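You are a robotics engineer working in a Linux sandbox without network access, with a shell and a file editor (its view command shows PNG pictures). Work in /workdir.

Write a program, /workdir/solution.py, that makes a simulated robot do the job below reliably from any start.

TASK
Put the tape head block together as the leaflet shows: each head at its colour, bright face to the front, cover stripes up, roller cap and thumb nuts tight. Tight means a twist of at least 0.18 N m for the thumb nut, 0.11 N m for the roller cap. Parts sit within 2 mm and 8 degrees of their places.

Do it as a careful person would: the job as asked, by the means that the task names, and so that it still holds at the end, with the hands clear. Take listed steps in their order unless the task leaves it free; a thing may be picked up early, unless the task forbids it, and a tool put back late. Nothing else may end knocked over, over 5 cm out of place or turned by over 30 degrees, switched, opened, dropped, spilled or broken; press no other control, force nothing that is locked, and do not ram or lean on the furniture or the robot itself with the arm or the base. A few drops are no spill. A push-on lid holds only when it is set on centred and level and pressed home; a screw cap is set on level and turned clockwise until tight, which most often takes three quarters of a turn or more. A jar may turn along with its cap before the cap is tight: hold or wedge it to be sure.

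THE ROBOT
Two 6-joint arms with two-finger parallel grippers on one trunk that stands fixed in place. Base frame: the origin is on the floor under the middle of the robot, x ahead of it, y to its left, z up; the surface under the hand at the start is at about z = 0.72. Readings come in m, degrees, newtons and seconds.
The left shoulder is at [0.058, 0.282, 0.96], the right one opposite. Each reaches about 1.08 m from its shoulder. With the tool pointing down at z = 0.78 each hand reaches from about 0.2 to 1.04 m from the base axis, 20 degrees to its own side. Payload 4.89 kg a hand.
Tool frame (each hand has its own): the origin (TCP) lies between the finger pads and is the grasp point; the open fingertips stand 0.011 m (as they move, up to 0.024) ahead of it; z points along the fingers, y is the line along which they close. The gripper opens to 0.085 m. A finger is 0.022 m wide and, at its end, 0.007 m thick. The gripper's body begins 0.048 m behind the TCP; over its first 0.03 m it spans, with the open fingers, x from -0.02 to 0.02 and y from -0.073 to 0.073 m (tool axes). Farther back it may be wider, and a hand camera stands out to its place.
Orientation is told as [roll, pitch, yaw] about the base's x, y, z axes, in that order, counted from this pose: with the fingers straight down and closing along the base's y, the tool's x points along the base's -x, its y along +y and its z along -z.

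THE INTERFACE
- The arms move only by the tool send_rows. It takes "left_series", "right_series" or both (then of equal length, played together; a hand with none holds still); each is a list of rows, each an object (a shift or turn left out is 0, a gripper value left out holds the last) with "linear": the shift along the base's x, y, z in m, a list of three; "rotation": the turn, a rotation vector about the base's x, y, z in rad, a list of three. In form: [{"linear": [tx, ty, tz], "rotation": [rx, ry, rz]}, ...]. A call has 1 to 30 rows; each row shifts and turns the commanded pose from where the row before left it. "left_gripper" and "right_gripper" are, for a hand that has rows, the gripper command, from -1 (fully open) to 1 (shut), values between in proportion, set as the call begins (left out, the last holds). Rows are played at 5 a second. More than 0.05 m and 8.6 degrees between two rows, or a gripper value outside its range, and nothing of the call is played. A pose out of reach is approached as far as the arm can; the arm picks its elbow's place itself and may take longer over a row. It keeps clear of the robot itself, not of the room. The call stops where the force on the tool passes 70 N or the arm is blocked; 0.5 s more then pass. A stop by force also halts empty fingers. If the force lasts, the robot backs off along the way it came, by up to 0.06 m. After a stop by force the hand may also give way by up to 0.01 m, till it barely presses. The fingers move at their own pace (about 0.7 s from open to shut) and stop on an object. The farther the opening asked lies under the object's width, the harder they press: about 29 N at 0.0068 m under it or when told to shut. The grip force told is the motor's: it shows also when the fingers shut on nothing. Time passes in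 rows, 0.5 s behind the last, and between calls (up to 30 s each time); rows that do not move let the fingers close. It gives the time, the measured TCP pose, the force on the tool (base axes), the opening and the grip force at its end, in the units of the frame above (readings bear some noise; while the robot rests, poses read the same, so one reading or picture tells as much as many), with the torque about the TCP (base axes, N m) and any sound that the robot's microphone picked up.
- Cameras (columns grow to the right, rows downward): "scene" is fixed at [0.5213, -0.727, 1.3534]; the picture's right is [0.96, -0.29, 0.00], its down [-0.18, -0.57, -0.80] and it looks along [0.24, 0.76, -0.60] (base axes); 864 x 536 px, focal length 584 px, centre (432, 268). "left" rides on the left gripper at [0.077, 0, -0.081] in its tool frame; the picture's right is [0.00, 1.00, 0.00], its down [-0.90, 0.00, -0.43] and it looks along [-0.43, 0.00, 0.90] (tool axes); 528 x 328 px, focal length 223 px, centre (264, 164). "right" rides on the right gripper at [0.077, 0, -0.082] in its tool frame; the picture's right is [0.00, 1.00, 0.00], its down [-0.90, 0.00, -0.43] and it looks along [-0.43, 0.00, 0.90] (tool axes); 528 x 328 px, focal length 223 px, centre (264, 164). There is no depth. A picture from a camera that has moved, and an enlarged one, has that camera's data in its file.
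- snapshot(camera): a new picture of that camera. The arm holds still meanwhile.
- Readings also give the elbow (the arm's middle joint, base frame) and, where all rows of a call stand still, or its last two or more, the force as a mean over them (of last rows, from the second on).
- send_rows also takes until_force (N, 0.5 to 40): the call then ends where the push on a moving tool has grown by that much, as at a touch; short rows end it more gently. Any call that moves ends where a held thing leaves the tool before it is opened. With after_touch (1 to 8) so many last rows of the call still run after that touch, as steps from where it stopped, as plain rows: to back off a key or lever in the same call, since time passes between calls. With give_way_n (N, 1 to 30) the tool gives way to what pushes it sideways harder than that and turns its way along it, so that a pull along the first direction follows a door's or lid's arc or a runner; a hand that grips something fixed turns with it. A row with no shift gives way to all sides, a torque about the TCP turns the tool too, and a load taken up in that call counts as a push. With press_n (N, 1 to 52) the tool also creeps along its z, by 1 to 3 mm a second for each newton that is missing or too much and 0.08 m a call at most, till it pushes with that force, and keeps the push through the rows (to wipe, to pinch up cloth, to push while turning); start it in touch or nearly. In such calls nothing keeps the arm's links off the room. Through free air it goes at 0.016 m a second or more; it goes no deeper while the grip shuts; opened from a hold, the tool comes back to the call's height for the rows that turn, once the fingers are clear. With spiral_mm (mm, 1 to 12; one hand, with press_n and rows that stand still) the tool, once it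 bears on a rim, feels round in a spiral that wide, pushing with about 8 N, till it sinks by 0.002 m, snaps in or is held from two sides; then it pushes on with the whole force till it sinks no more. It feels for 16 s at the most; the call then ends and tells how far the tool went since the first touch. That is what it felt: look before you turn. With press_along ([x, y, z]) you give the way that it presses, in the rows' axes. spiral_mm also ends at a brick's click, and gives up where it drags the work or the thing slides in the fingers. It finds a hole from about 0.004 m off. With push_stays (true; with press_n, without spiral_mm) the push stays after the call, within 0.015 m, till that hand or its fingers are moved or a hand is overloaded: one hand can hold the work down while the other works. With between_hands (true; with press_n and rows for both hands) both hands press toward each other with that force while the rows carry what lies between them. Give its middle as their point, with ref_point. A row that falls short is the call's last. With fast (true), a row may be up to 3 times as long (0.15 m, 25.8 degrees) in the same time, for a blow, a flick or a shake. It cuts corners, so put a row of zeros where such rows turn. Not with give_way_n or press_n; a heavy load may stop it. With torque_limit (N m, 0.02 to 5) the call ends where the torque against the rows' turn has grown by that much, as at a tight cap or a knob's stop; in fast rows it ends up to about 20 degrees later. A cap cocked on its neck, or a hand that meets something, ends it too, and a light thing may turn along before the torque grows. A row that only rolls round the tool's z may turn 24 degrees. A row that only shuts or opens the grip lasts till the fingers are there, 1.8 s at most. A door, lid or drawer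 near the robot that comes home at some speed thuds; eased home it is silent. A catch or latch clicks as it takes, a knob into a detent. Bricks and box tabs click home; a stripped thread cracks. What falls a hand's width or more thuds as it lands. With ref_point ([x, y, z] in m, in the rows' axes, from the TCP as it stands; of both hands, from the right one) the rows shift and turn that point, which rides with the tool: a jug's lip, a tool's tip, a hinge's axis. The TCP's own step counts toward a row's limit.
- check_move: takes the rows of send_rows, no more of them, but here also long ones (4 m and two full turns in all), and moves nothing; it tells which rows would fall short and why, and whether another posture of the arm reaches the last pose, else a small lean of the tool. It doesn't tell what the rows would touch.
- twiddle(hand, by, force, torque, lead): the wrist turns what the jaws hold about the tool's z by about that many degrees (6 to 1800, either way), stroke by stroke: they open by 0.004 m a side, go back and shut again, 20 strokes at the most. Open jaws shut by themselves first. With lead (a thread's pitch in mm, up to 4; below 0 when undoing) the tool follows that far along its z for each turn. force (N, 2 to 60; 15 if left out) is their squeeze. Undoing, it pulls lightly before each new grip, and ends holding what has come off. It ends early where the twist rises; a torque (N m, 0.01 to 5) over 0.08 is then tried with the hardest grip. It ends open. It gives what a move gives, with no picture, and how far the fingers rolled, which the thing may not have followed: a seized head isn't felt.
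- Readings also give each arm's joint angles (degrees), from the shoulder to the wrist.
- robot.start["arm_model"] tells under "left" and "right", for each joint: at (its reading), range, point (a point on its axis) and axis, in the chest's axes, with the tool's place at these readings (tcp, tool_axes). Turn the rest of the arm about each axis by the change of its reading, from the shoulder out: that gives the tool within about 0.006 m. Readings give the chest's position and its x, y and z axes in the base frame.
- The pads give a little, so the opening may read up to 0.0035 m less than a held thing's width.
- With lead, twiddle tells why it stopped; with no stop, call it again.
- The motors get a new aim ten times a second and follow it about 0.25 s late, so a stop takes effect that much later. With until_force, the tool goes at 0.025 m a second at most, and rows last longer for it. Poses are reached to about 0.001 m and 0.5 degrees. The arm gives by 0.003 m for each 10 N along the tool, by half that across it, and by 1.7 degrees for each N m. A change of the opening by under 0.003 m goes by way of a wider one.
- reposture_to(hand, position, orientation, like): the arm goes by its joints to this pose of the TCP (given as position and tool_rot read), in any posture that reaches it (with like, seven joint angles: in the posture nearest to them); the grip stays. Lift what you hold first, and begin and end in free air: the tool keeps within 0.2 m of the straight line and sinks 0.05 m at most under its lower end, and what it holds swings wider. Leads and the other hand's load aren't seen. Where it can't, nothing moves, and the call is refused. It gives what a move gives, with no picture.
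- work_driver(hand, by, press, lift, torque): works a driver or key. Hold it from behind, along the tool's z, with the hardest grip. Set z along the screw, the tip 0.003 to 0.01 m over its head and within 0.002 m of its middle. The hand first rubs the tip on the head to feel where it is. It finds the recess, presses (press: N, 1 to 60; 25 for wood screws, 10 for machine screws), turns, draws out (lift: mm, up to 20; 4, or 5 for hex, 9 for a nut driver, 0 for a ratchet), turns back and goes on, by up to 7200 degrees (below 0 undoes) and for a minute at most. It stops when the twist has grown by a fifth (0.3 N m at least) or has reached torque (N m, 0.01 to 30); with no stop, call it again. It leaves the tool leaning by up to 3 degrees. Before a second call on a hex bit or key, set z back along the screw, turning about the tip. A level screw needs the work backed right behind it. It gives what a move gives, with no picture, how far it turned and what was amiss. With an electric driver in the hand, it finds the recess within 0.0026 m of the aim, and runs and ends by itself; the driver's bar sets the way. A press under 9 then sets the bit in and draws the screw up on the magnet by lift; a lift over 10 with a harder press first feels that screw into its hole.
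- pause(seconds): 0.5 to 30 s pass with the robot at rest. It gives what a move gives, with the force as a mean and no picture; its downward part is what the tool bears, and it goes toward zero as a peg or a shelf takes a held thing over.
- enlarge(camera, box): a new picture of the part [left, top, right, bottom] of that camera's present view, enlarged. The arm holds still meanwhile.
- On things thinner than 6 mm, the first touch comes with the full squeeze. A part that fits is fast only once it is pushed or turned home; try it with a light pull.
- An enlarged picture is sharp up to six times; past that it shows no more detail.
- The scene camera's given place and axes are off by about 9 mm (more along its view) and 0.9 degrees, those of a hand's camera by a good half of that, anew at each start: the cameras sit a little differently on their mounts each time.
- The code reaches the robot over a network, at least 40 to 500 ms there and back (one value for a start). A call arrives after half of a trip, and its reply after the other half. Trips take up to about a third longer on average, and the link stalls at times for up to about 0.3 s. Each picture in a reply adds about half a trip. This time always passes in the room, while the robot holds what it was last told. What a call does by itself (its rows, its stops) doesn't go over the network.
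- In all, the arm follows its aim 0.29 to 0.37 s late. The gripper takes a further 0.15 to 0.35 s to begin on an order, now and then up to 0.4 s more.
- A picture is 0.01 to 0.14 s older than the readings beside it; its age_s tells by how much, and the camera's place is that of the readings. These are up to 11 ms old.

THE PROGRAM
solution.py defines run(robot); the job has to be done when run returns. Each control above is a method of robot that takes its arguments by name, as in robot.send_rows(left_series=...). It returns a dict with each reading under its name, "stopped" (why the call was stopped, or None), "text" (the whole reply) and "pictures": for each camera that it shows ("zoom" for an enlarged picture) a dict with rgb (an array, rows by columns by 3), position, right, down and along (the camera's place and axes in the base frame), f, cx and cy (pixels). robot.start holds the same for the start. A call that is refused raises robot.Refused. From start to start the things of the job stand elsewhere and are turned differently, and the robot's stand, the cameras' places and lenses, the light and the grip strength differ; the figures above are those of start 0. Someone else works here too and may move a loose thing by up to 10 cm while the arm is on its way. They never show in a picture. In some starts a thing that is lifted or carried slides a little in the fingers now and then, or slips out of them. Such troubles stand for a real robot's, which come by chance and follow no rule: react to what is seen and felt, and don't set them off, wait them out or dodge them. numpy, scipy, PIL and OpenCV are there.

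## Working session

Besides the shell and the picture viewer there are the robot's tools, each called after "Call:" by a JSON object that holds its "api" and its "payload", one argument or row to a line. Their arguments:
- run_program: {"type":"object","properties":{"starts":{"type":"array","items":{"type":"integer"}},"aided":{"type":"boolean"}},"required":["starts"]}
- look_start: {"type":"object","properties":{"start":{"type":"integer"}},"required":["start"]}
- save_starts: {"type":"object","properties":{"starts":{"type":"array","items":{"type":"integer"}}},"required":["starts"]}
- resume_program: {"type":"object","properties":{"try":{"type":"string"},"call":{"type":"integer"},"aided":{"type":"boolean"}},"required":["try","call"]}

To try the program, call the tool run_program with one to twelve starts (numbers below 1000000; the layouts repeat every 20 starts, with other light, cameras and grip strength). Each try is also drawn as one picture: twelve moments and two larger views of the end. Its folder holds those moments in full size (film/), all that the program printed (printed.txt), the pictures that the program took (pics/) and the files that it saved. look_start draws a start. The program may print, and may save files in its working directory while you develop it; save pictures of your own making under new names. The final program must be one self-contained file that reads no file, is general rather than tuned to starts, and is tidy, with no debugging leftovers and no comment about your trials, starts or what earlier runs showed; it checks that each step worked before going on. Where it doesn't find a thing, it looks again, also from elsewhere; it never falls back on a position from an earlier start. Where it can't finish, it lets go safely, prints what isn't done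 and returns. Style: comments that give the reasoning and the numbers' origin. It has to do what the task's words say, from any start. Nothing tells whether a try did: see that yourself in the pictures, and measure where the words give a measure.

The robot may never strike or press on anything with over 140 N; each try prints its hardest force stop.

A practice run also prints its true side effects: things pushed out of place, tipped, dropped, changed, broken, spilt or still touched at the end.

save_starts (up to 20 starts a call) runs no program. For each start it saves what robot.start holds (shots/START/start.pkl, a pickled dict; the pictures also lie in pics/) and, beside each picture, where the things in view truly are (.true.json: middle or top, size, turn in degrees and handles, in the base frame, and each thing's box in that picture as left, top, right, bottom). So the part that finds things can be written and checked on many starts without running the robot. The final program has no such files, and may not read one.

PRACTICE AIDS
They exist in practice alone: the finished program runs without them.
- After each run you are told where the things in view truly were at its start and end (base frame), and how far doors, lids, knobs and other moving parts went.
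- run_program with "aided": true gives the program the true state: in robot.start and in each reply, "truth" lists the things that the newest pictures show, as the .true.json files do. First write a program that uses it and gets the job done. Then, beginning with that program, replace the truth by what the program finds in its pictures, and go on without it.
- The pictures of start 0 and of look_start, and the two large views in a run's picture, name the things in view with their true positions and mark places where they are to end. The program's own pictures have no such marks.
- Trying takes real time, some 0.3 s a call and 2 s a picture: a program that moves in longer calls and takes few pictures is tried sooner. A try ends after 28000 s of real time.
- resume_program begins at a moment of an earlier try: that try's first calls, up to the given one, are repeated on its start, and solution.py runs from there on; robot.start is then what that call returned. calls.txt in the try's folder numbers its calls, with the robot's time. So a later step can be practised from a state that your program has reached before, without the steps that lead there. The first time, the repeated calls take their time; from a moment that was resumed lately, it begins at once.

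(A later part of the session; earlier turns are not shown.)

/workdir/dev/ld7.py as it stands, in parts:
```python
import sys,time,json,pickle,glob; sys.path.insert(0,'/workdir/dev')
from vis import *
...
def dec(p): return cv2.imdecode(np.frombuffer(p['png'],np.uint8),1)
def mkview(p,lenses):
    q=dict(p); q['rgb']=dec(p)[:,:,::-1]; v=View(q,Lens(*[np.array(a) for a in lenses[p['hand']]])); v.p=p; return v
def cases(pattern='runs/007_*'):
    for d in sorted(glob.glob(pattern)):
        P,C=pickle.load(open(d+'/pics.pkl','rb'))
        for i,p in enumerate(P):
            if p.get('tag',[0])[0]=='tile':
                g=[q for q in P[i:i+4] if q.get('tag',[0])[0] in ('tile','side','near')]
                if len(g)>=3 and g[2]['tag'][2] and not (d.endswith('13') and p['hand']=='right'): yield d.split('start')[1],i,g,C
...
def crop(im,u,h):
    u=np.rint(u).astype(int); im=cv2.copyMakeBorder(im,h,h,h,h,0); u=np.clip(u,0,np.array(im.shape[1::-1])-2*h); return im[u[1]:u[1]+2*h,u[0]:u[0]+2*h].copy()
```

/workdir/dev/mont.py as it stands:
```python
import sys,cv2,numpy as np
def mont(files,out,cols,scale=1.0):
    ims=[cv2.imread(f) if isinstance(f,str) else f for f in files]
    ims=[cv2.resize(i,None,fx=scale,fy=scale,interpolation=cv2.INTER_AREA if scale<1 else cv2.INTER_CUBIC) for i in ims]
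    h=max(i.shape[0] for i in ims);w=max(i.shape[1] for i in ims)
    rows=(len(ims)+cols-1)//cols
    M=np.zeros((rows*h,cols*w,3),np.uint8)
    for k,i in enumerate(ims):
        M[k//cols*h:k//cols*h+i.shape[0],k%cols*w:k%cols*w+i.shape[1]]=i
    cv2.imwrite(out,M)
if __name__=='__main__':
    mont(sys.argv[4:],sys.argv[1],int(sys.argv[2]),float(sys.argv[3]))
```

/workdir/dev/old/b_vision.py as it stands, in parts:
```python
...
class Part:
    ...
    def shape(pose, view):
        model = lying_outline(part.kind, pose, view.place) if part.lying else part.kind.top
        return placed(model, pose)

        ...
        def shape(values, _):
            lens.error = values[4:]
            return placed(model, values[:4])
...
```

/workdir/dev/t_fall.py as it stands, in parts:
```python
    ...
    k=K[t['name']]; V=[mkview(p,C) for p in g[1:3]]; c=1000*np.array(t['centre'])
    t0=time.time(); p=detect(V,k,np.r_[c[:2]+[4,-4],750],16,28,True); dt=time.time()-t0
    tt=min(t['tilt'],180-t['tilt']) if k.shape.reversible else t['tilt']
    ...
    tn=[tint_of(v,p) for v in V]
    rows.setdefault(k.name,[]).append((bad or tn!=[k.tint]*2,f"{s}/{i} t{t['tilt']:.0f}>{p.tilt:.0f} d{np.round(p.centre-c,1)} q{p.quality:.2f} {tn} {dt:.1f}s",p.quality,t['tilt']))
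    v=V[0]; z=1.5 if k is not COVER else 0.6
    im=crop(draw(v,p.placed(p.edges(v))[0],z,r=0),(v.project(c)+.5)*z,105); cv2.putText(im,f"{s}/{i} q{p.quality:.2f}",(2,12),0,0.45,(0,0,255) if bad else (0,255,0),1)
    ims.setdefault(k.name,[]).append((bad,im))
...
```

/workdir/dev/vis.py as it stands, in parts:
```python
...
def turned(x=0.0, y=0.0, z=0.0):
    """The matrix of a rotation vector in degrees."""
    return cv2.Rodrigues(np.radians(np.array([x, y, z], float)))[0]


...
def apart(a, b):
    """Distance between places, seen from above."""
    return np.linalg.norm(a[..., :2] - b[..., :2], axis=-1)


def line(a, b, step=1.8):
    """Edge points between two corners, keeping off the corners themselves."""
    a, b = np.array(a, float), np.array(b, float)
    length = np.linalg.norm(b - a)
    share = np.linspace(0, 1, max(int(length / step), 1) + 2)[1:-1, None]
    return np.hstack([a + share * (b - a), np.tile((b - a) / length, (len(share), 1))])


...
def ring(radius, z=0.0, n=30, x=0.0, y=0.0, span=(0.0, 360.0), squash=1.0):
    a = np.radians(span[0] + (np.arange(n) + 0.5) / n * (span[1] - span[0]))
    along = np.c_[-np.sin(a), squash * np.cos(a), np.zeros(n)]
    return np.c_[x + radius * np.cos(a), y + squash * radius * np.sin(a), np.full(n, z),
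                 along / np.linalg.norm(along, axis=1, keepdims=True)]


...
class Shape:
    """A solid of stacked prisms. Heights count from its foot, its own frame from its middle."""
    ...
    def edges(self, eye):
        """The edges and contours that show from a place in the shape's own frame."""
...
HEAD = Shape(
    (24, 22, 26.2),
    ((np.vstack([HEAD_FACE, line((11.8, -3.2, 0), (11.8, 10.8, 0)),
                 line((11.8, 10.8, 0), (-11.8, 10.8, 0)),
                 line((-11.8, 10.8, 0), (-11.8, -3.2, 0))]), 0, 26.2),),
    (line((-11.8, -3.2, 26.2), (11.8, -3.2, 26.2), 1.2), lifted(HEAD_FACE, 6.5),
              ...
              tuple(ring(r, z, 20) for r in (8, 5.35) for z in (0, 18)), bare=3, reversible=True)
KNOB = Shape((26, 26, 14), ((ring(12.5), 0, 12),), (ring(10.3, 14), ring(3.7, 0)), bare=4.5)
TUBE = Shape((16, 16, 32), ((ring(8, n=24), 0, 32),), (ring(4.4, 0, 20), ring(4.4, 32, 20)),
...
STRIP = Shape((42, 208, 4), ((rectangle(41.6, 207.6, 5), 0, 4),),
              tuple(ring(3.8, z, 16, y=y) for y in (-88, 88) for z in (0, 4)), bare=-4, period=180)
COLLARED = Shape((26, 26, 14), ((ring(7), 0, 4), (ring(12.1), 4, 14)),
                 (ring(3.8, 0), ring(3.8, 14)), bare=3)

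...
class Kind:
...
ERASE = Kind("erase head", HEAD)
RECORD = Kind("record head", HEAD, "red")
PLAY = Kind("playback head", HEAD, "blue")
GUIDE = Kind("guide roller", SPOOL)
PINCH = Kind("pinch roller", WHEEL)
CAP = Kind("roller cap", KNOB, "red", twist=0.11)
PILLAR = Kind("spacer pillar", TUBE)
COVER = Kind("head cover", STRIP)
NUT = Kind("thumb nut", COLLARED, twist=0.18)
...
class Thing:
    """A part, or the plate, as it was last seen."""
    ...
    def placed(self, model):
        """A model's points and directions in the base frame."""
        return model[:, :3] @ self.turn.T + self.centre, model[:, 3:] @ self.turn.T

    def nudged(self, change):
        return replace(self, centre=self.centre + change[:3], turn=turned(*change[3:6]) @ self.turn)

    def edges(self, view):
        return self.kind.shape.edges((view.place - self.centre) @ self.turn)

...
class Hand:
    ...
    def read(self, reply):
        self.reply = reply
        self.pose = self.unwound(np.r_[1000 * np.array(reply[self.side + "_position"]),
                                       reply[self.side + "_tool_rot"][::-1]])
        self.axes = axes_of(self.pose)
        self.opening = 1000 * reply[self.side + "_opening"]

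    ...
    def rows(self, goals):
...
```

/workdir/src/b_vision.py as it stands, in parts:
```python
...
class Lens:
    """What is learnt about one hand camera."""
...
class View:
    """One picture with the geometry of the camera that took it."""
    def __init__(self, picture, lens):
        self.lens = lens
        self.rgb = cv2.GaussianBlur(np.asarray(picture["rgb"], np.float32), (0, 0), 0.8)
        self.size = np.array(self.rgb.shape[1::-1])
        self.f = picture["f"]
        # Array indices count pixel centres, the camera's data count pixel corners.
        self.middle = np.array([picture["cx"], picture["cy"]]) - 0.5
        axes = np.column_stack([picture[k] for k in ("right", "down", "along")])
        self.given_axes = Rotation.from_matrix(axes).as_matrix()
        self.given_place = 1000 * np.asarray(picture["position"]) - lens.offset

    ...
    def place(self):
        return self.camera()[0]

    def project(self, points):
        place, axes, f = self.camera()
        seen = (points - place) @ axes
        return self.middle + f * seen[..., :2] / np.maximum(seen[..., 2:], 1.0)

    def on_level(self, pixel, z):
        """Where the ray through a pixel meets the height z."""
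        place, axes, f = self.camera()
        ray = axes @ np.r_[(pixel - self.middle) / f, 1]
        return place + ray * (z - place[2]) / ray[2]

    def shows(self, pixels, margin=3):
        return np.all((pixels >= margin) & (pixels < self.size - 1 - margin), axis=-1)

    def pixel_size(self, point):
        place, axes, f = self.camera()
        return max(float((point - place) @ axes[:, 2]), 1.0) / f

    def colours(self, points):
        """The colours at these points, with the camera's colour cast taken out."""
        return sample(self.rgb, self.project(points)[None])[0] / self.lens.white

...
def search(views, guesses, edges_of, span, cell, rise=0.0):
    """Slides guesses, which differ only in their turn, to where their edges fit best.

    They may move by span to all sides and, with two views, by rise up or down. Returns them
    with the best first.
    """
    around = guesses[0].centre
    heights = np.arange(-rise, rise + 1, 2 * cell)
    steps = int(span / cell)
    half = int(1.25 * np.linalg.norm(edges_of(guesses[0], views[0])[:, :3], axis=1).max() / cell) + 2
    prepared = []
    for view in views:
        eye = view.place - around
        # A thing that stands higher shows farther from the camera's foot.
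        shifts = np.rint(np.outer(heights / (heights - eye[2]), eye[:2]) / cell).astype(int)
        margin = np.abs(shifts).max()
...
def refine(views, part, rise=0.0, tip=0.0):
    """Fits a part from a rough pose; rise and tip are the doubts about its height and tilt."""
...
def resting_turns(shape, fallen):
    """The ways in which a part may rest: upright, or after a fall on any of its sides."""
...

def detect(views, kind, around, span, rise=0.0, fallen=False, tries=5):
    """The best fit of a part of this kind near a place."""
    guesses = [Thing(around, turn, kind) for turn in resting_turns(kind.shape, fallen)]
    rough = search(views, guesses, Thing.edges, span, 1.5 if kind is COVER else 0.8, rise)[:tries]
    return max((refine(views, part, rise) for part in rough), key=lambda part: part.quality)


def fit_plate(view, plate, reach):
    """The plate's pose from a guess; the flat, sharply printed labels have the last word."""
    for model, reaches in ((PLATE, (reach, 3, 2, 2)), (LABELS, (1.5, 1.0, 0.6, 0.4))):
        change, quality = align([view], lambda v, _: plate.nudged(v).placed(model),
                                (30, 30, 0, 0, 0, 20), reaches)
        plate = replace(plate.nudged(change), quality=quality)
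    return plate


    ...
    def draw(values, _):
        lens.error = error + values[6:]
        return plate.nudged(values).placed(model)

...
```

View /tmp/a.png

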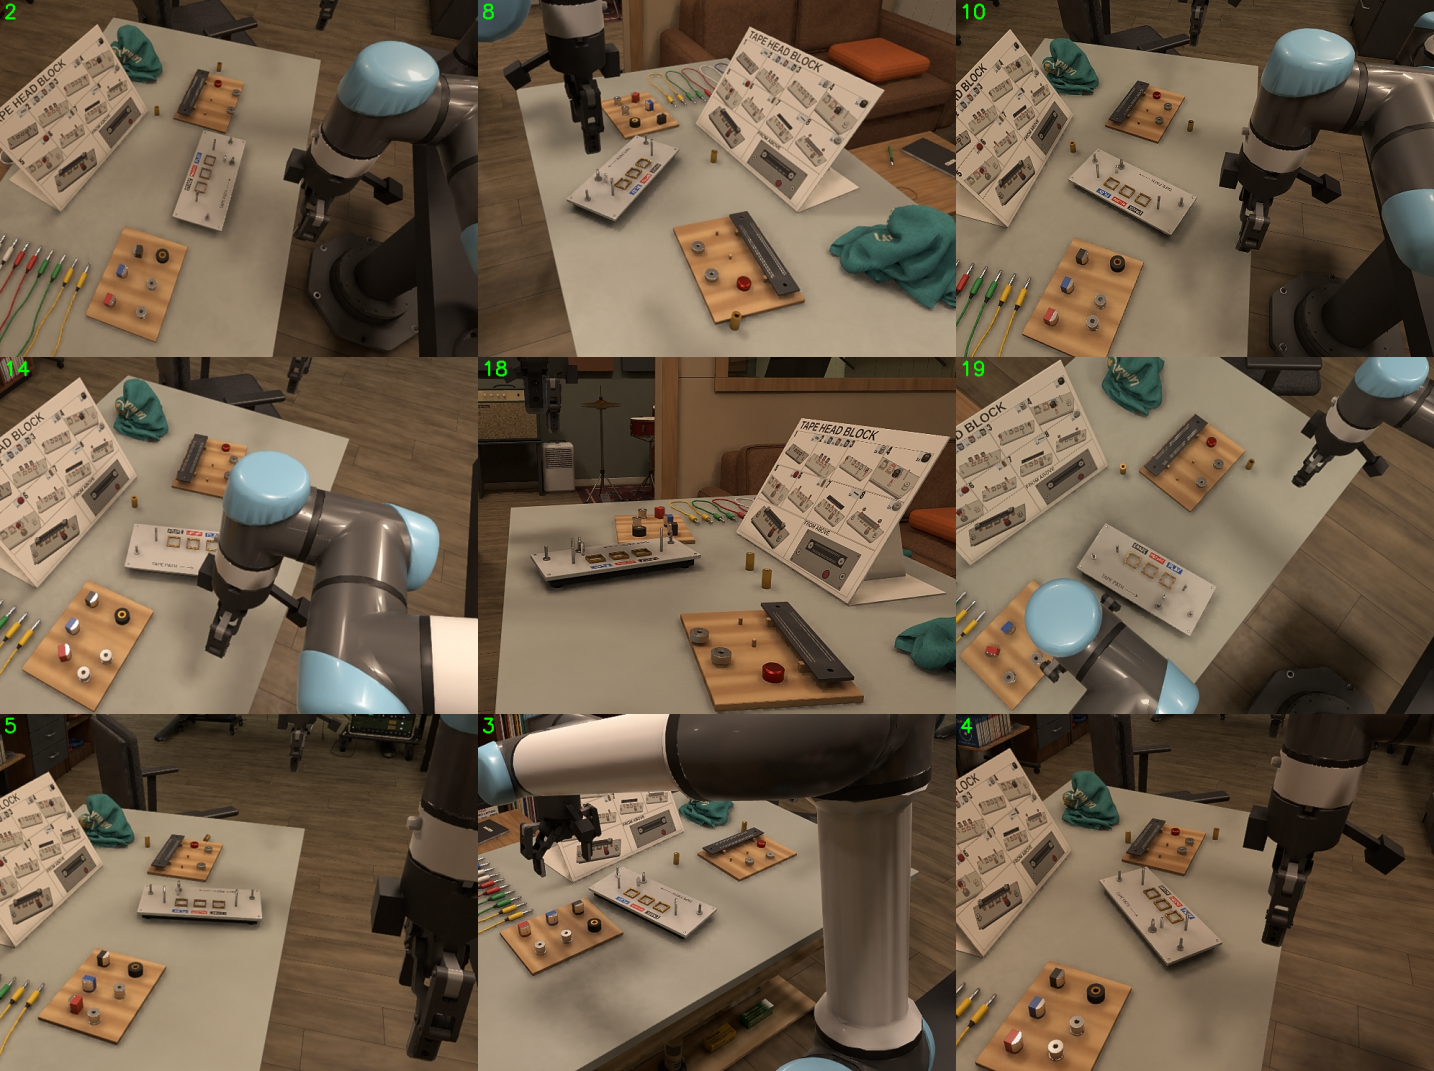

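```bash
cd /workdir; python3 - <<'E'
s=open('src/b_vision.py').read()
s=s.replace('''        self.f = picture["f"]
''','''        self.mask = np.pad(np.ones(self.size[::-1] - 6, np.uint8), 3)   # where edges count
        self.f = picture["f"]
''')
s=s.replace('''    def shows(self, pixels, margin=3):
        return np.all((pixels >= margin) & (pixels < self.size - 1 - margin), axis=-1)
''','''    def shows(self, pixels):
        at = np.clip(np.rint(pixels), 0, self.size - 1).astype(int)
        return self.mask[at[..., 1], at[..., 0]] > 0

    def ignore(self, thing):
        """Keeps the edges of a thing that is accounted for out of further searches."""
        pixels = self.project(thing.points)
        if self.shows(pixels).any():
            hull = cv2.convexHull(pixels.astype(np.int32))
            cv2.fillConvexPoly(self.mask, hull, 0)
            cv2.polylines(self.mask, [hull], True, 0, int(4 / self.pixel_size(thing.centre)) + 1)
''')
a=s.index('def detect'); b=s.index('def fit_plate')
s=s[:a]+'''def best_fit(views, guesses, span, rise=0.0, tip=0.0):
    """The best of the guesses at a part, after they were slid into place and refined."""
    cell = max(0.8, 2 * views[0].pixel_size(guesses[0].centre))
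    rough = search(views, guesses, Thing.edges, span, cell, rise)[:5]
    return max((refine(views, part, rise, tip) for part in rough),
               key=lambda part: evidence(views, part))


def evidence(views, part):
    """Edges found beyond chance. Of two models that fit, the one that explains more wins."""
    return (part.quality - 0.3) * sum(len(part.edges(view)) for view in views) ** 0.5


def detect(views, kind, around, span, rise=0.0, fallen=False):
    """The best fit of a part of this kind near a place."""
    guesses = [Thing(around, turn, kind) for turn in resting_turns(kind.shape, fallen)]
    return best_fit(views, guesses, span, rise)


def propped(views, part):
    """The same part, or a clearly better fit of it as leaning on something."""
    guesses = [part.nudged([0, 0, 0, x, y, z])
               for x, y, z in product(*[range(-28, 29, 14)] * 2, (-12, 0, 12))]
    other = best_fit(views, guesses, 8, 10, 10)
    return other if other.quality > part.quality + 0.08 else part


'''+s[b:]
open('src/b_vision.py','w').write(s)
E
cat src/a_models.py src/b_vision.py src/c_hand.py > dev/vis.py
cat > dev/t_insp.py <<'E'
import sys; sys.path.insert(0,'/workdir/dev')
from ld7 import *
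K={k.name:k for k in (ERASE,RECORD,PLAY,GUIDE,PINCH,CAP,PILLAR,COVER,NUT)}
A=[];rows={}
for s,i,g,C in cases(sys.argv[1]):
    t=g[2]['tag'][2]
    if t['name']=='head cover': continue
    k=K[t['name']]; V=[mkview(p,C) for p in g[1:3]]; c=1000*np.array(t['centre'])
    t0=time.time()
    F={kk:detect(V,kk,np.r_[c[:2]+[4,-4],750],16,28,True) for kk in (k if k.shape is HEAD else ERASE,GUIDE,PINCH,CAP,PILLAR,NUT)}
    p0=F.pop(k); t1=time.time(); p=propped(V,p0); t2=time.time()
    r=max(F.values(),key=lambda q:evidence(V,q))
    tt=min(t['tilt'],180-t['tilt']) if k.shape.reversible else t['tilt']
    pt=min(p.tilt,180-p.tilt) if k.shape.reversible else p.tilt
    bad=np.linalg.norm(p.centre-c)>2.5 or abs(pt-tt)>7
    tilted=min(abs(t['tilt']-a) for a in (0,90,180))>4
    rows.setdefault(k.name[-5:],[]).append((p.quality,r.quality))
    if bad or tilted or p is not p0 or evidence(V,r)>0.75*evidence(V,p0):
        print('BAD' if bad else '   ',f"{s}/{i} {k.name} t{t['tilt']:.0f}>{p.tilt:.0f} d{np.round(p.centre-c,1)} q{p0.quality:.2f}>{p.quality:.2f} e{evidence(V,p0):.1f}>{evidence(V,p):.1f} rival {r.kind.name} q{r.quality:.2f} e{evidence(V,r):.1f} d{apart(r.centre,c):.0f} {t1-t0:.1f}s {t2-t1:.1f}s")
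    if bad:
        v=V[0]; z=1.5
        im=crop(draw(v,p.placed(p.edges(v))[0],z,r=1),(v.project(c)+.5)*z,115); cv2.putText(im,f"{s}/{i} q{p.quality:.2f}",(2,12),0,0.45,(0,0,255),1); A.append(im)
for n,r in rows.items(): r=np.array(r); print(n,'q',np.percentile(r[:,0],[0,20,50]),'rival',np.percentile(r[:,1],[50,100]))
if A: mont(A,sys.argv[2],6,1.0)
E
export OMP_NUM_THREADS=1 OPENBLAS_NUM_THREADS=1; time (python3 dev/t_insp.py 'runs/007_start1*' /tmp/a1.png > /tmp/o1 & python3 dev/t_insp.py 'runs/007_start[2-9]' /tmp/a2.png > /tmp/o2; wait); cat /tmp/o1 /tmp/o2; python3 dev/mont.py /tmp/a.png 1 1 /tmp/a1.png /tmp/a2.png
```

```text
    1/74 spacer pillar t70>71 d[-0.4 -0.6  0.1] q0.46>0.86 e1.9>7.1 rival erase head q0.62 e4.7 d9 1.4s 0.2s
    1/97 thumb nut t0>0 d[ 0.1  0.  -0.5] q0.67>0.67 e4.6>4.6 rival roller cap q0.73 e5.3 d0 1.4s 0.2s
    10/19 erase head t90>91 d[ 0.2 -1.1  0.2] q0.80>0.90 e6.8>8.2 rival spacer pillar q0.67 e4.4 d3 1.4s 0.2s
    10/37 playback head t90>87 d[ 1.  -0.5 -0.1] q0.78>0.88 e6.5>7.9 rival spacer pillar q0.54 e2.9 d3 1.4s 0.2s
    10/91 thumb nut t0>0 d[ 0.1 -0.5 -0.4] q0.85>0.85 e6.7>6.7 rival roller cap q0.71 e5.0 d1 1.5s 0.2s
    10/100 thumb nut t0>0 d[ 0.8 -0.3 -1.7] q0.69>0.69 e4.7>4.7 rival roller cap q0.71 e5.1 d1 1.4s 0.2s
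    12/75 roller cap t16>16 d[-0.1 -0.6  0.5] q0.51>0.85 e2.5>6.9 rival erase head q0.44 e1.8 d2 1.5s 0.2s
BAD 12/101 thumb nut t104>90 d[-4.4  0.4 17.4] q0.46>0.46 e2.0>2.0 rival spacer pillar q0.46 e1.9 d8 1.5s 0.2s
    14/37 playback head t90>88 d[ 0.3 -0.9 -0.3] q0.76>0.86 e6.9>8.4 rival thumb nut q0.63 e4.2 d8 1.6s 0.3s
    14/73 roller cap t24>23 d[-0.1 -0.4  0.4] q0.55>0.93 e3.0>8.4 rival erase head q0.68 e5.1 d24 1.5s 0.2s
    14/82 spacer pillar t76>103 d[ 0.8  0.1 -0.2] q0.61>0.92 e3.6>7.6 rival thumb nut q0.55 e3.2 d4 1.5s 0.2s
    14/91 thumb nut t0>0 d[-0.2 -0.2 -0. ] q0.83>0.83 e6.5>6.5 rival roller cap q0.75 e5.6 d0 1.6s 0.2s
    14/100 thumb nut t180>180 d[ 0.3 -0.  -0.5] q0.80>0.80 e7.9>7.9 rival roller cap q0.80 e6.1 d0 1.5s 0.2s
 head q [0.72 0.82 0.88] rival [0.52 0.67]
oller q [0.75 0.84 0.87] rival [0.62 0.76]
r cap q [0.77 0.82 0.86] rival [0.45 0.68]
illar q [0.86 0.92 0.94] rival [0.47 0.62]
b nut q [0.46 0.68 0.76] rival [0.71 0.8 ]
    2/72 roller cap t180>180 d[-0.   0.6 -1.5] q0.72>0.72 e5.1>5.1 rival thumb nut q0.63 e4.0 d1 1.4s 0.2s
    2/81 spacer pillar t90>90 d[0.3 0.3 0.1] q0.76>0.89 e5.4>7.1 rival pinch roller q0.55 e3.1 d1 1.4s 0.2s
    2/90 thumb nut t0>0 d[ 0.5  0.7 -1.4] q0.75>0.75 e5.5>5.5 rival roller cap q0.77 e5.8 d1 1.4s 0.2s
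    2/99 thumb nut t0>0 d[ 0.4  0.6 -1.4] q0.75>0.75 e5.5>5.5 rival roller cap q0.81 e6.2 d1 1.4s 0.2s
BAD 3/37 playback head t77>94 d[-0.2 -1.2 -1.2] q0.39>0.54 e1.4>3.5 rival spacer pillar q0.51 e2.6 d5 1.4s 0.2s
    3/100 thumb nut t162>161 d[ 0.1 -0.1 -0.8] q0.58>0.74 e4.4>7.1 rival erase head q0.61 e4.7 d22 1.5s 0.2s
    3/109 thumb nut t0>7 d[ 1.1  0.  -0.8] q0.76>0.85 e5.6>6.8 rival roller cap q0.81 e6.2 d0 1.5s 0.2s
    4/64 pinch roller t90>91 d[-0.2 -0.8 -0.2] q0.85>0.93 e6.1>7.7 rival guide roller q0.48 e2.6 d6 1.5s 0.2s
    4/73 roller cap t0>3 d[ 0.5  0.2 -0.5] q0.81>0.89 e6.2>7.2 rival erase head q0.48 e2.2 d2 1.4s 0.2s
    4/82 spacer pillar t74>76 d[ 0.3 -0.3  1. ] q0.69>0.84 e4.6>6.4 rival erase head q0.62 e4.7 d6 1.5s 0.2s
    8/67 roller cap t0>4 d[ 0.8  0.2 -0.5] q0.77>0.91 e5.8>7.5 rival erase head q0.40 e1.3 d1 1.6s 0.2s
BAD 9/19 erase head t109>90 d[-2.9  2.8  5. ] q0.50>0.50 e3.0>3.0 rival spacer pillar q0.54 e2.8 d18 1.6s 0.3s
    9/65 pinch roller t32>33 d[-0.3 -0.3  1. ] q0.34>0.95 e0.5>8.9 rival spacer pillar q0.45 e1.8 d8 1.5s 0.2s
    9/101 thumb nut t0>0 d[-0.3  0.2 -0.8] q0.74>0.74 e5.3>5.3 rival roller cap q0.72 e5.1 d0 1.5s 0.3s
 head q [0.5  0.76 0.82] rival [0.51 0.62]
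oller q [0.62 0.8  0.87] rival [0.6  0.69]
r cap q [0.72 0.83 0.89] rival [0.5  0.63]
illar q [0.76 0.85 0.92] rival [0.54 0.62]
b nut q [0.64 0.71 0.74] rival [0.68 0.81]
real	1m25.412s
user	2m42.601s
sys	0m0.687s
```

View /tmp/a.png

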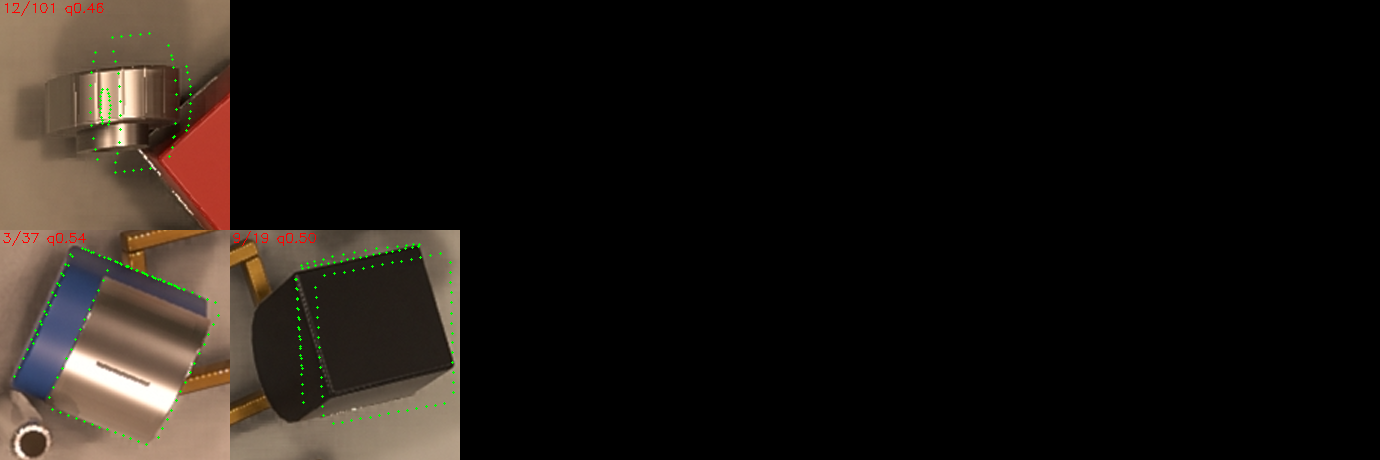

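```bash
cd /workdir; cat > dev/t_tune.py <<'E'
import sys; sys.path.insert(0,'/workdir/dev')
from ld7 import *
name=sys.argv[1]
if name=='nut':
    k0=NUT; mk=lambda a: Shape((26,26,14),((ring(a[0]),0,a[2]),(ring(a[1]),a[2],a[3])),(ring(a[4],0),ring(a[4],14)),bare=3); a=np.array([7,12.1,4,14,3.8])
else:
    k0=CAP; mk=lambda a: Shape((26,26,14),((ring(a[0]),a[1],a[2]),),(ring(a[3],14),ring(a[4],0)),bare=3); a=np.array([12.5,0,12,10.3,3.7])
D=[]
for s,i,g,C in cases():
    t=g[2]['tag'][2]
    if t['name']!=k0.name or min(abs(t['tilt']-a) for a in (0,90,180))>4: continue
    V=[mkview(p,C) for p in g[1:3]]; c=1000*np.array(t['centre'])
    D.append((V,detect(V,k0,c,6,0,True)))
def f(a):
    k=Kind('x',mk(a)); return np.array([refine(V,replace(p,kind=k),0.1).quality for V,p in D])
best=f(a); print(best)
for it in range(2):
    for j in range(len(a)):
        for d in (-0.6,-0.3,-0.15,0.15,0.3,0.6):
            b=a.copy(); b[j]+=d; q=f(b)
            if q.mean()>best.mean()+0.002: best,keep=q,b
        if 'keep' in dir(): a=keep
print(name,a,best)
E
export OMP_NUM_THREADS=1 OPENBLAS_NUM_THREADS=1; time (python3 dev/t_tune.py nut & python3 dev/t_tune.py cap; wait)
```

```text
[0.87 0.79 0.67 0.91 0.81 0.77 0.87]
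cap [12.5  -0.15 12.   10.45  3.7 ] [0.94 0.83 0.81 0.88 0.82 0.81 0.91]
[0.71 0.85 0.7  0.77 0.83 0.82 0.72 0.71 0.75 0.64 0.85 0.71 0.69]
nut [ 7.   12.1   3.1  14.15  4.1 ] [0.78 0.79 0.81 0.81 0.84 0.9  0.82 0.8  0.82 0.55 0.84 0.73 0.79]
real	0m11.170s
user	0m16.205s
sys	0m0.385s
```

```bash
cd /workdir; python3 - <<'E'
s=open('src/a_models.py').read()
s=s.replace("((ring(7), 0, 4), (ring(12.1), 4, 14)),\n                 (ring(3.8, 0), ring(3.8, 14))","((ring(7), 0, 3.3), (ring(12.1), 3.3, 14)),\n                 (ring(4.1, 0), ring(4.1, 14))").replace("ring(10.3, 14)","ring(10.45, 14)")
open('src/a_models.py','w').write(s)
s=open('src/b_vision.py').read()
a=s.index('def propped'); b=s.index('def fit_plate')
s=s[:a]+'''def propped(views, part):
    """The same part, or a clearly better fit of it as leaning on something."""
    guesses = [replace(part, turn=turned(x, y) @ turn) for x, y in product((-24, -8, 8, 24), repeat=2)
               for turn in resting_turns(part.kind.shape, True)]
    other = best_fit(views, guesses, 10, 20, 10)
    return other if other.quality > part.quality + 0.12 else part


'''+s[b:]
open('src/b_vision.py','w').write(s)
E
cat src/a_models.py src/b_vision.py src/c_hand.py > dev/vis.py
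cat > dev/t_tint.py <<'E'
import sys; sys.path.insert(0,'/workdir/dev')
from ld7 import *
K={k.name:k for k in (ERASE,RECORD,PLAY,GUIDE,PINCH,CAP,PILLAR,COVER,NUT)}
def shares(views,part):
    inner = np.vstack([part.centre + share * (part.points - part.centre) for share in (0.5, 0.8)])
    red, green, blue = np.log(np.maximum(np.vstack([view.colours(inner) for view in views]), 0) + 5).T
    return np.mean((red - green > 0.4) & (red - green > 2 * (green - blue))),np.mean(blue - red > 0.3)
R={}
for s,i,g,C in cases():
    t=g[2]['tag'][2]
    if t['name']=='head cover': continue
    k=K[t['name']]; V=[mkview(p,C) for p in g[1:3]]; c=1000*np.array(t['centre'])
    p=p0=detect(V,k,np.r_[c[:2]+[4,-4],750],16,28,True)
    if p.quality<0.72:
        t0=time.time(); p=propped(V,p); print(f"{s}/{i} {k.name} t{t['tilt']:.0f}>{p.tilt:.0f} d{np.round(p.centre-c,1)} q{p0.quality:.2f}>{p.quality:.2f} {time.time()-t0:.1f}s")
    R.setdefault(k.name,[]).append(shares(V,p)+(t['tilt'],))
for n,r in R.items():
    r=np.array(r); print(n,'red',np.sort(r[:,0])[[0,1,-2,-1]],'blue',np.sort(r[:,1])[[0,1,-2,-1]], r[r[:,2]<5,:2].T if 'head' in n else '')
E
cat > dev/t_tile.py <<'E'
import sys; sys.path.insert(0,'/workdir/dev')
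from ld7 import *
K={k.name:k for k in (ERASE,RECORD,PLAY,GUIDE,PINCH,CAP,PILLAR,COVER,NUT)}
R={}
for s,i,g,C in cases():
    t=g[0]['tag'][2]
    if not t or t['name']=='head cover': continue
    k=K[t['name']]; v=mkview(g[0],C); c=1000*np.array(t['centre'])
    for u in g[0]['truth']:
        if u['name'] in K and u['centre']!=t['centre']:
            v.ignore(Thing(1000*np.array(u['centre']),turned(z=u['yaw']+90*(u['name']=='head cover')),K[u['name']]))
    out=''
    for j in range(3):
        p=detect([v],k,v.on_level(v.size/2,745),85,0,True); ok=np.linalg.norm(v.project(p.centre)-v.project(c))*v.pixel_size(c)<10
        out+=f"{100*p.quality:.0f}"+('*' if ok else ','); v.ignore(p)
        if ok: break
    R.setdefault(k.name,[]).append(out)
for n,r in R.items(): print(n,*r)
E
export OMP_NUM_THREADS=1 OPENBLAS_NUM_THREADS=1; time (python3 dev/t_tint.py > /tmp/o1 & python3 dev/t_tile.py; wait); cat /tmp/o1
```

```text
erase head 91,63* 69* 61,65* 57,62* 86* 91* 75,78,49, 66* 90,70,51* 83,47*
record head 80* 70* 52* 59* 89,73,57* 75,81,69* 55* 53* 80* 61*
playback head 73* 73* 76,62* 72* 52* 76,68,64, 44* 54* 59* 65,68*
pinch roller 92* 50,44* 47* 51* 83* 86* 73* 55* 42* 39,35*
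roller cap 74* 45* 63,61* 39* 68* 57* 55* 60* 40,47,42,
spacer pillar 82* 61,64* 48* 46* 65* 52,55* 50* 48* 79* 61* 88* 51,42,36, 59,57*
thumb nut 58* 56* 46* 42,44,47, 57,57* 61* 63* 47* 52* 65,64,49* 64* 54,45,33, 51* 59* 72*
guide roller 58* 40,45,35* 69* 68* 45,41,35, 25,35,27, 44* 62* 53* 51,43,51, 69* 50,31* 45* 62* 33* 44* 60*
1/74 spacer pillar t70>71 d[-0.4 -0.6  0.1] q0.46>0.83 1.1s
1/97 thumb nut t0>0 d[ 0.2 -0.2 -1.2] q0.67>0.67 1.9s
10/91 thumb nut t0>0 d[ 0.1 -0.5 -0.8] q0.67>0.67 1.8s
10/100 thumb nut t0>0 d[ 0.8 -0.3 -2. ] q0.63>0.63 1.8s
12/75 roller cap t16>17 d[ 0.1 -0.7  0.5] q0.49>0.88 1.6s
12/101 thumb nut t104>90 d[-0.5  0.  -2.5] q0.50>0.50 1.7s
13/28 record head t90>90 d[-0.6 -1.6  1.6] q0.72>0.72 9.9s
14/73 roller cap t24>23 d[-0.  -0.3  0.2] q0.56>0.95 1.4s
14/82 spacer pillar t76>103 d[ 0.8  0.1 -0.2] q0.61>0.92 1.0s
14/91 thumb nut t0>0 d[ 0.  -0.2 -0.6] q0.70>0.70 1.7s
2/90 thumb nut t0>0 d[ 0.4  0.7 -1.7] q0.67>0.67 1.6s
2/99 thumb nut t0>0 d[ 0.4  0.6 -1.8] q0.66>0.66 1.7s
3/37 playback head t77>103 d[-0.9 -0.3 -0.4] q0.39>0.68 9.3s
3/55 guide roller t90>90 d[ 0.2 -0.9 -0.4] q0.62>0.62 0.8s
3/100 thumb nut t162>160 d[ 0.1 -0.2 -0.9] q0.51>0.83 1.6s
4/82 spacer pillar t74>76 d[ 0.3 -0.3  1. ] q0.69>0.84 1.0s
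8/85 thumb nut t90>90 d[-0.3 -1.9 11.7] q0.54>0.54 1.6s
9/19 erase head t109>107 d[-0.4  0.4 -0.6] q0.50>0.94 9.7s
9/65 pinch roller t32>33 d[-0.3 -0.3  1. ] q0.34>0.95 1.1s
9/101 thumb nut t0>0 d[-0.3  0.2 -1.5] q0.58>0.58 1.7s
erase head red [0. 0. 0. 0.] blue [0.   0.   0.04 0.05] [[0. 0. 0.]
 [0. 0. 0.]]
record head red [0.25 0.32 1.   1.  ] blue [0.   0.   0.02 0.06] [[0.64 0.64 0.64 0.63]
 [0.   0.   0.   0.  ]]
playback head red [0. 0. 0. 0.] blue [0.21 0.33 0.98 1.  ] [[0.   0.  ]
 [0.61 0.62]]
pinch roller red [0.   0.   0.01 0.01] blue [0. 0. 0. 0.] 
roller cap red [0.97 1.   1.   1.  ] blue [0. 0. 0. 0.] 
spacer pillar red [0.   0.   0.   0.04] blue [0. 0. 0. 0.] 
thumb nut red [0. 0. 0. 0.] blue [0.   0.   0.   0.03] 
guide roller red [0.   0.   0.   0.16] blue [0.   0.   0.05 0.06] 
real	1m32.204s
user	2m8.003s
sys	0m0.527s
```

```bash
cd /workdir; sed -i 's/    heights = np.arange(-rise, rise + 1, 2 \* cell)/    heights = np.arange(-rise, rise + 1, 2 * cell) if len(views) > 1 else np.zeros(1)/' src/b_vision.py; cat src/a_models.py src/b_vision.py src/c_hand.py > dev/vis.py
sed -i 's/85,0,True/85,15,True/' dev/t_tile.py
sed -i 's/a=np.array(\[7,12.1,4,14,3.8\])/a=np.array([7,12.1,3.5,14,3.6])/; s/(ring(a\[1\]),a\[2\],a\[3\])/(ring(a[1]),a[2],min(14,a[3]))/' dev/t_tune.py
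export OMP_NUM_THREADS=1 OPENBLAS_NUM_THREADS=1; time (python3 dev/t_tune.py nut > /tmp/o1 & python3 dev/t_tile.py; wait); cat /tmp/o1
```

```text
erase head 89,76* 88* 80,76* 86,68* 92* 87* 84,79,54, 75* 93,71,51* 95,61*
record head 77* 95* 84* 77* 91,81,76* 75,96,84* 56* 82* 95* 70*
playback head 76* 74* 80,74* 81* 61* 84,65,60, 57* 71* 83* 65,71*
pinch roller 98* 92* 86* 95* 100* 95* 94* 75* 87* 60,68,42,
roller cap 77* 67* 73,63* 46* 100* 91* 78* 76* 43,47,40,
spacer pillar 85* 100* 96* 76* 78* 67,55,56* 79* 88* 83* 89,69,69* 100* 51,43,39, 71*
thumb nut 64* 57* 51* 43,44,47, 64* 65* 67* 59* 63* 76,78,50* 64* 57,42,40, 80* 68* 77*
guide roller 86* 62,48,47, 73* 76* 49,45,39, 28,35,28, 65* 51* 78* 50,50,46, 92* 49,36* 49* 79* 52* 51* 93*
[0.83 0.85 0.85 0.7  0.87 0.81 0.85 0.85 0.91 0.54 0.72 0.81 0.63]
nut [ 6.85 12.1   2.9  13.4   3.6 ] [0.8  0.89 0.88 0.7  0.83 0.82 0.9  0.91 0.89 0.55 0.72 0.87 0.66]
real	0m33.747s
user	0m43.517s
sys	0m0.535s
```

```bash
cd /workdir; python3 - <<'E'
s=open('src/a_models.py').read()
s=s.replace("((ring(7), 0, 3.3), (ring(12.1), 3.3, 14)),\n                 (ring(4.1, 0), ring(4.1, 14))","((ring(7), 0, 3.2), (ring(12.1), 3.2, 13.6)),\n                 (ring(3.6, 0), ring(3.6, 14))")
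open('src/a_models.py','w').write(s)
s=open('dev/t_tile.py').read()
s=s.replace("t=g[0]['tag'][2]","g=g[1:]; t=g[0]['tag'][2]").replace("v=mkview(g[0],C)","v=mk2(g[0],C,float(sys.argv[1])/5.5)").replace("R={}","""R={}
def mk2(p,lenses,k):
    q=dict(p); q['rgb']=cv2.resize(dec(p)[:,:,::-1],None,fx=k,fy=k,interpolation=cv2.INTER_LINEAR)
    for a in ('f','cx','cy'): q[a]=q[a]*k
    return View(q,Lens(*[np.array(a) for a in lenses[p['hand']]]))""")
open('dev/t_tile2.py','w').write(s)
E
cat src/a_models.py src/b_vision.py src/c_hand.py > dev/vis.py
export OMP_NUM_THREADS=1 OPENBLAS_NUM_THREADS=1; time (python3 dev/t_tile2.py 4 > /tmp/o1 & python3 dev/t_tile2.py 5.5; wait); cat /tmp/o1;  python3 dev/t_fall.py cover
```

```text
erase head 85,99* 89* 90* 90* 90* 96* 96* 90* 82,84* 81,58,51*
record head 95* 99* 88* 93* 88* 89* 86* 85* 97* 91*
playback head 93* 81* 85* 95* 83* 66,63,81* 59* 90* 90* 95*
pinch roller 93* 87,81* 79* 92* 87* 87* 87* 87* 91* 72,49,46,
roller cap 87* 88* 52* 47* 76* 84* 89* 85* 60,29,61,
spacer pillar 70,70,69, 98* 97* 94* 98* 62* 86* 100* 96* 89,76,60, 100* 98* 100*
thumb nut 83* 83* 85* 40,42,35, 73* 88* 80* 88* 91* 65* 87* 49,59* 74* 84* 69*
guide roller 93* 85* 93* 92* 92* 77* 88* 93* 90* 79* 92* 73* 81* 84* 79* 86* 88*
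erase head 85,93* 88* 94* 81* 77* 87* 95* 84* 89,81* 77,46*
record head 96* 95* 72* 92* 92* 90* 71* 90* 82* 70*
playback head 94* 77* 89* 87* 67* 85,72,84* 61* 85* 94* 76*
pinch roller 93* 89* 76* 93* 87* 94* 92* 79* 86* 74,46*
roller cap 92* 97* 49,65,64* 56* 95* 93* 87* 91* 61,24,54,
spacer pillar 68,68,58, 98* 94* 90* 97* 63,61* 79* 91* 96* 89,81* 100* 95* 100*
thumb nut 88* 88* 76* 35,28,29, 50* 95* 55* 91* 81* 59,59* 79* 62* 57* 88* 66*
guide roller 89* 81* 93* 84* 91* 60* 52* 84* 56* 81* 83* 50* 65* 73,54* 59* 69* 80*
head cover 
    BAD 1/106 t8>0 d[-0.2  0.4 -9.2] q0.41 ['', ''] 1.6s
    BAD 10/109 t21>0 d[3.7 3.9 7.3] q0.50 ['', ''] 1.6s
    BAD 12/119 t122>0 d[ -2.2  10.8 -41.5] q0.38 ['', ''] 1.5s
    BAD 14/109 t22>0 d[-3.   0.8 15.1] q0.34 ['', ''] 1.5s
    BAD 2/108 t0>0 d[ 2.6 -5.3  1.2] q0.60 ['', ''] 1.6s
    BAD 3/118 t6>0 d[ 4.1  4.6 -3. ] q0.52 ['', ''] 1.6s
    BAD 4/101 t11>0 d[ 0.7 -0.3  8.8] q0.52 ['', ''] 1.6s
    BAD 8/103 t180>0 d[5.  2.4 0.1] q0.52 ['', ''] 1.6s
    BAD 9/119 t0>0 d[-1.6  4.3  1.6] q0.61 ['', ''] 1.5s
real	0m49.575s
user	1m34.235s
sys	0m3.231s
```

View /tmp/a.png

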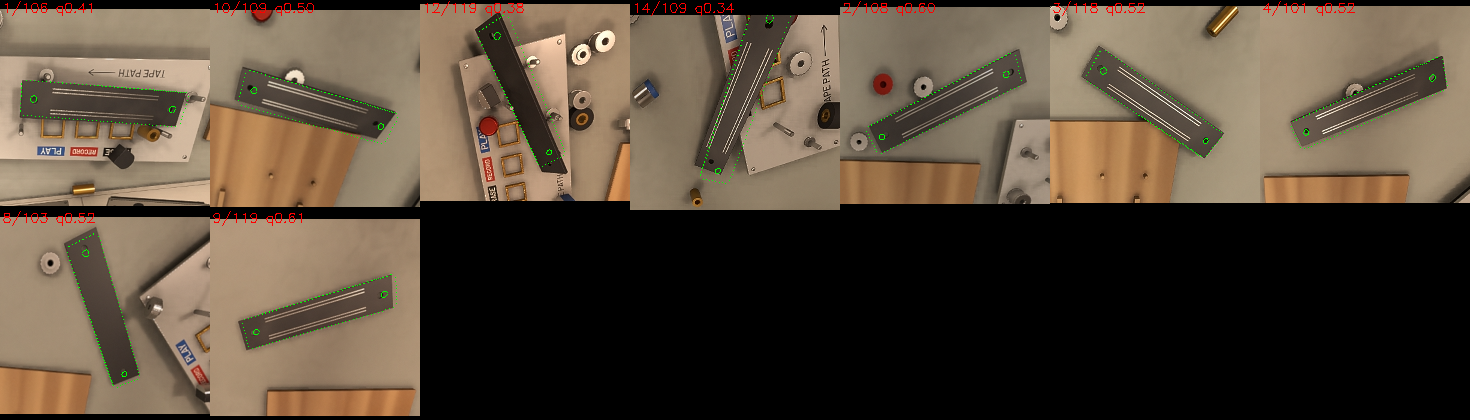

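```bash
cd /workdir; cat > /tmp/t.py <<'E'
import sys; sys.path.insert(0,'/workdir/dev')
from ld7 import *
for s,i,g,C in cases('runs/007_start9'):
    t=g[2]['tag'][2]
    if t['name']!='head cover': continue
    V=[mkview(p,C) for p in g[1:3]]; c=1000*np.array(t['centre']); print(t)
    G=[Thing(np.r_[c[:2]+[4,-4],750],u,COVER) for u in resting_turns(STRIP,False)]
    for p in search(V,G,Thing.edges,16,1.6,28)[:5]:
        q=refine(V,p,28); print(p.centre-c,p.yaw,p.quality,q.centre-c,q.yaw,q.quality)
    p=Thing(c,turned(z=t['yaw']+90),COVER); q=refine(V,p,5); print(q.centre-c,q.yaw,q.quality)
    mont([draw(v,p.placed(p.edges(v))[0],2.6)[200:650] for v in V],'/tmp/a.png',1,1)
E
python3 /tmp/t.py
```

```text
{'name': 'head cover', 'centre': [0.592, -0.263, 0.722], 'size': [0.208, 0.042, 0.005], 'yaw': -74.0, 'tilt': 0, 'foot_top_z': [0.72, 0.725]}
[ 0.55 -5.73  0.  ] 15.336538461538462 0.5701148509979248 [ 0.82 -4.39  1.66] 15.711454554744929 0.6085714285714285
[ 2.27 -5.73  0.  ] 16.73076923076923 0.5589914917945862 [ 0.81 -4.38  1.67] 15.711356340828035 0.6085714285714285
[-1.18  6.36  0.  ] 13.942307692307692 0.5051201581954956 [-2.29  6.64  1.59] 15.710657385045403 0.5754189944134078
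[ 4.   -5.73  0.  ] 18.125 0.46138620376586914 [ 4.72 -5.62 -4.47] 18.058286190157144 0.19714285714285715
[2.27 6.36 0.  ] 12.54807692307692 0.4117949604988098 [ 2.93  5.9  -1.93] 12.520571495335648 0.19553072625698323
[-0.34 -0.15  0.94] 15.724229324385501 0.8171428571428572
```

View /tmp/a.png

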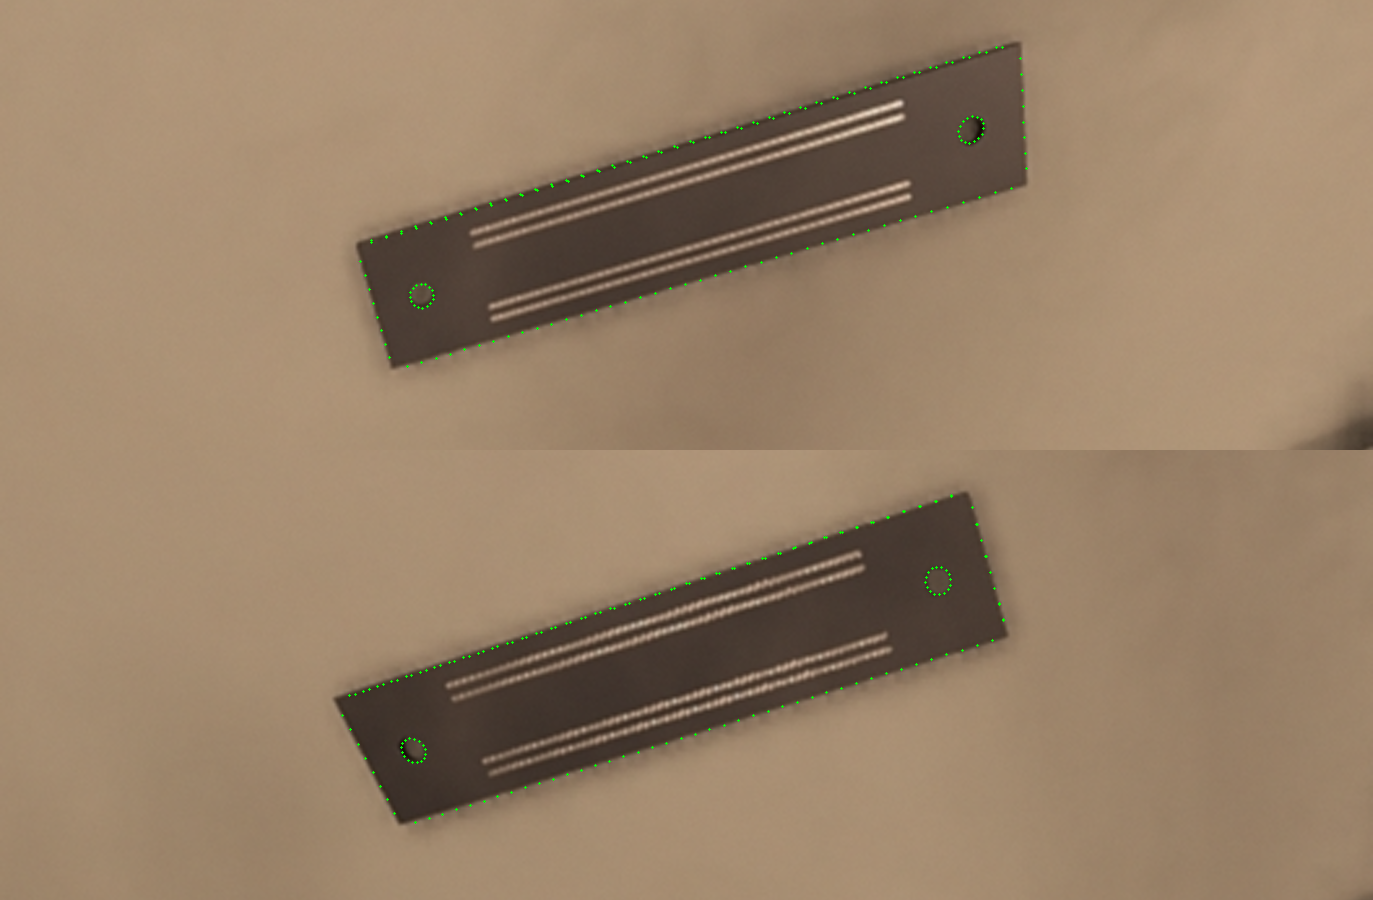

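```bash
cd /workdir; python3 - <<'E'
s=open('src/a_models.py').read()
s=s.replace('''              tuple(ring(3.8, z, 16, y=y) for y in (-88, 88) for z in (0, 4)), bare=-4, period=180)''','''              (*(ring(3.8, z, 16, y=y) for y in (-88, 88) for z in (0, 4)),
               *(line((x, -68, 4.3), (x, 68, 4.3), 10) for x in (-14.8, -9.2, 9.2, 14.8))),  # stripes
              bare=-3, period=180)''')
open('src/a_models.py','w').write(s)
s=open('src/b_vision.py').read()
s=s.replace('''    rough = search(views, guesses, Thing.edges, span, cell, rise)[:5]
''','''    rough = search(views, guesses, Thing.edges, span, cell, rise)[:5]
    if len(views) > 1:      # once more, now at the size that goes with the height found
        rough = [search(views, [part], Thing.edges, 6 * cell, cell, 2 * cell)[0] for part in rough]
''')
s=s.replace('''    other = best_fit(views, guesses, 10, 20, 10)
''','''    other = best_fit(views, guesses, 10, 20, 10)
    guesses = [other.nudged([0, 0, 0, 4 * x, 4 * y, 1.5 * z])
               for x, y, z in product(range(-2, 3), repeat=3)]
    other = best_fit(views, guesses, 8, 6, 5)
''')
open('src/b_vision.py','w').write(s)
s=open('dev/t_fall.py').read()
s=s.replace("16,28,True); dt","16,28,True); p=propped(V,p) if p.quality<0.72 else p; dt").replace("bad or tn!=[k.tint]*2","bad")
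open('dev/t_fall.py','w').write(s)
E
cat src/a_models.py src/b_vision.py src/c_hand.py > dev/vis.py
export OMP_NUM_THREADS=1 OPENBLAS_NUM_THREADS=1; time (python3 dev/t_fall.py > /tmp/o1 &  python3 dev/t_fall.py cover; wait); cat /tmp/o1
```

```text
head cover 0.88(21) 0.77(22) 0.85(0) 0.79(6) 0.89(11) 0.69(180) 0.86(0)
    BAD 1/106 t8>9 d[-1.2 -5.9  4.8] q0.73 ['', ''] 28.0s
    BAD 12/119 t122>180 d[ -8.9   8.8 -54.9] q0.37 ['', ''] 24.2s
erase head 0.89(180) 0.80(90) 0.94(0) 0.89(90) 0.79(90) 0.87(0) 0.90(0) 0.87(90) 0.84(90) 0.93(109)
record head 0.90(0) 0.93(90) 0.84(90) 0.72(90) 0.91(0) 0.82(180) 0.72(90) 0.90(0) 0.93(90) 0.82(0)
playback head 0.85(0) 0.78(90) 0.83(90) 0.82(90) 0.76(90) 0.77(90) 0.88(90) 0.81(90) 0.83(0)
    BAD 3/37 t77>103 d[-0.9 -0.3 -0.3] q0.67 ['blue', 'blue'] 10.3s
pinch roller 0.95(0) 0.86(1) 0.76(180) 0.94(0) 0.87(90) 0.89(0) 0.87(0) 0.82(90) 0.90(0) 0.94(32)
roller cap 0.93(0) 0.83(0) 0.88(16) 0.97(24) 0.72(180) 0.90(0) 0.85(0) 0.84(0) 0.91(0)
spacer pillar 0.88(70) 0.99(0) 0.96(90) 0.92(90) 0.96(90) 0.91(76) 0.76(90) 0.92(90) 0.99(90) 0.85(74) 1.00(0) 0.76(90) 0.99(0)
thumb nut 0.81(0) 0.87(0) 0.86(0) 0.68(104) 0.71(180) 0.85(0) 0.86(180) 0.89(0) 0.89(0) 0.75(162) 0.87(0) 0.52(90) 0.74(180) 0.86(0) 0.67(180)
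guide roller 0.87(180) 0.80(90) 0.92(0) 0.86(0) 0.89(90) 0.83(90) 0.85(90) 0.91(0) 0.86(0) 0.80(90) 0.91(0) 0.61(90) 0.79(90) 0.85(0) 0.79(90) 0.81(90) 0.87(180)
real	3m15.773s
user	4m43.083s
sys	0m2.559s
```

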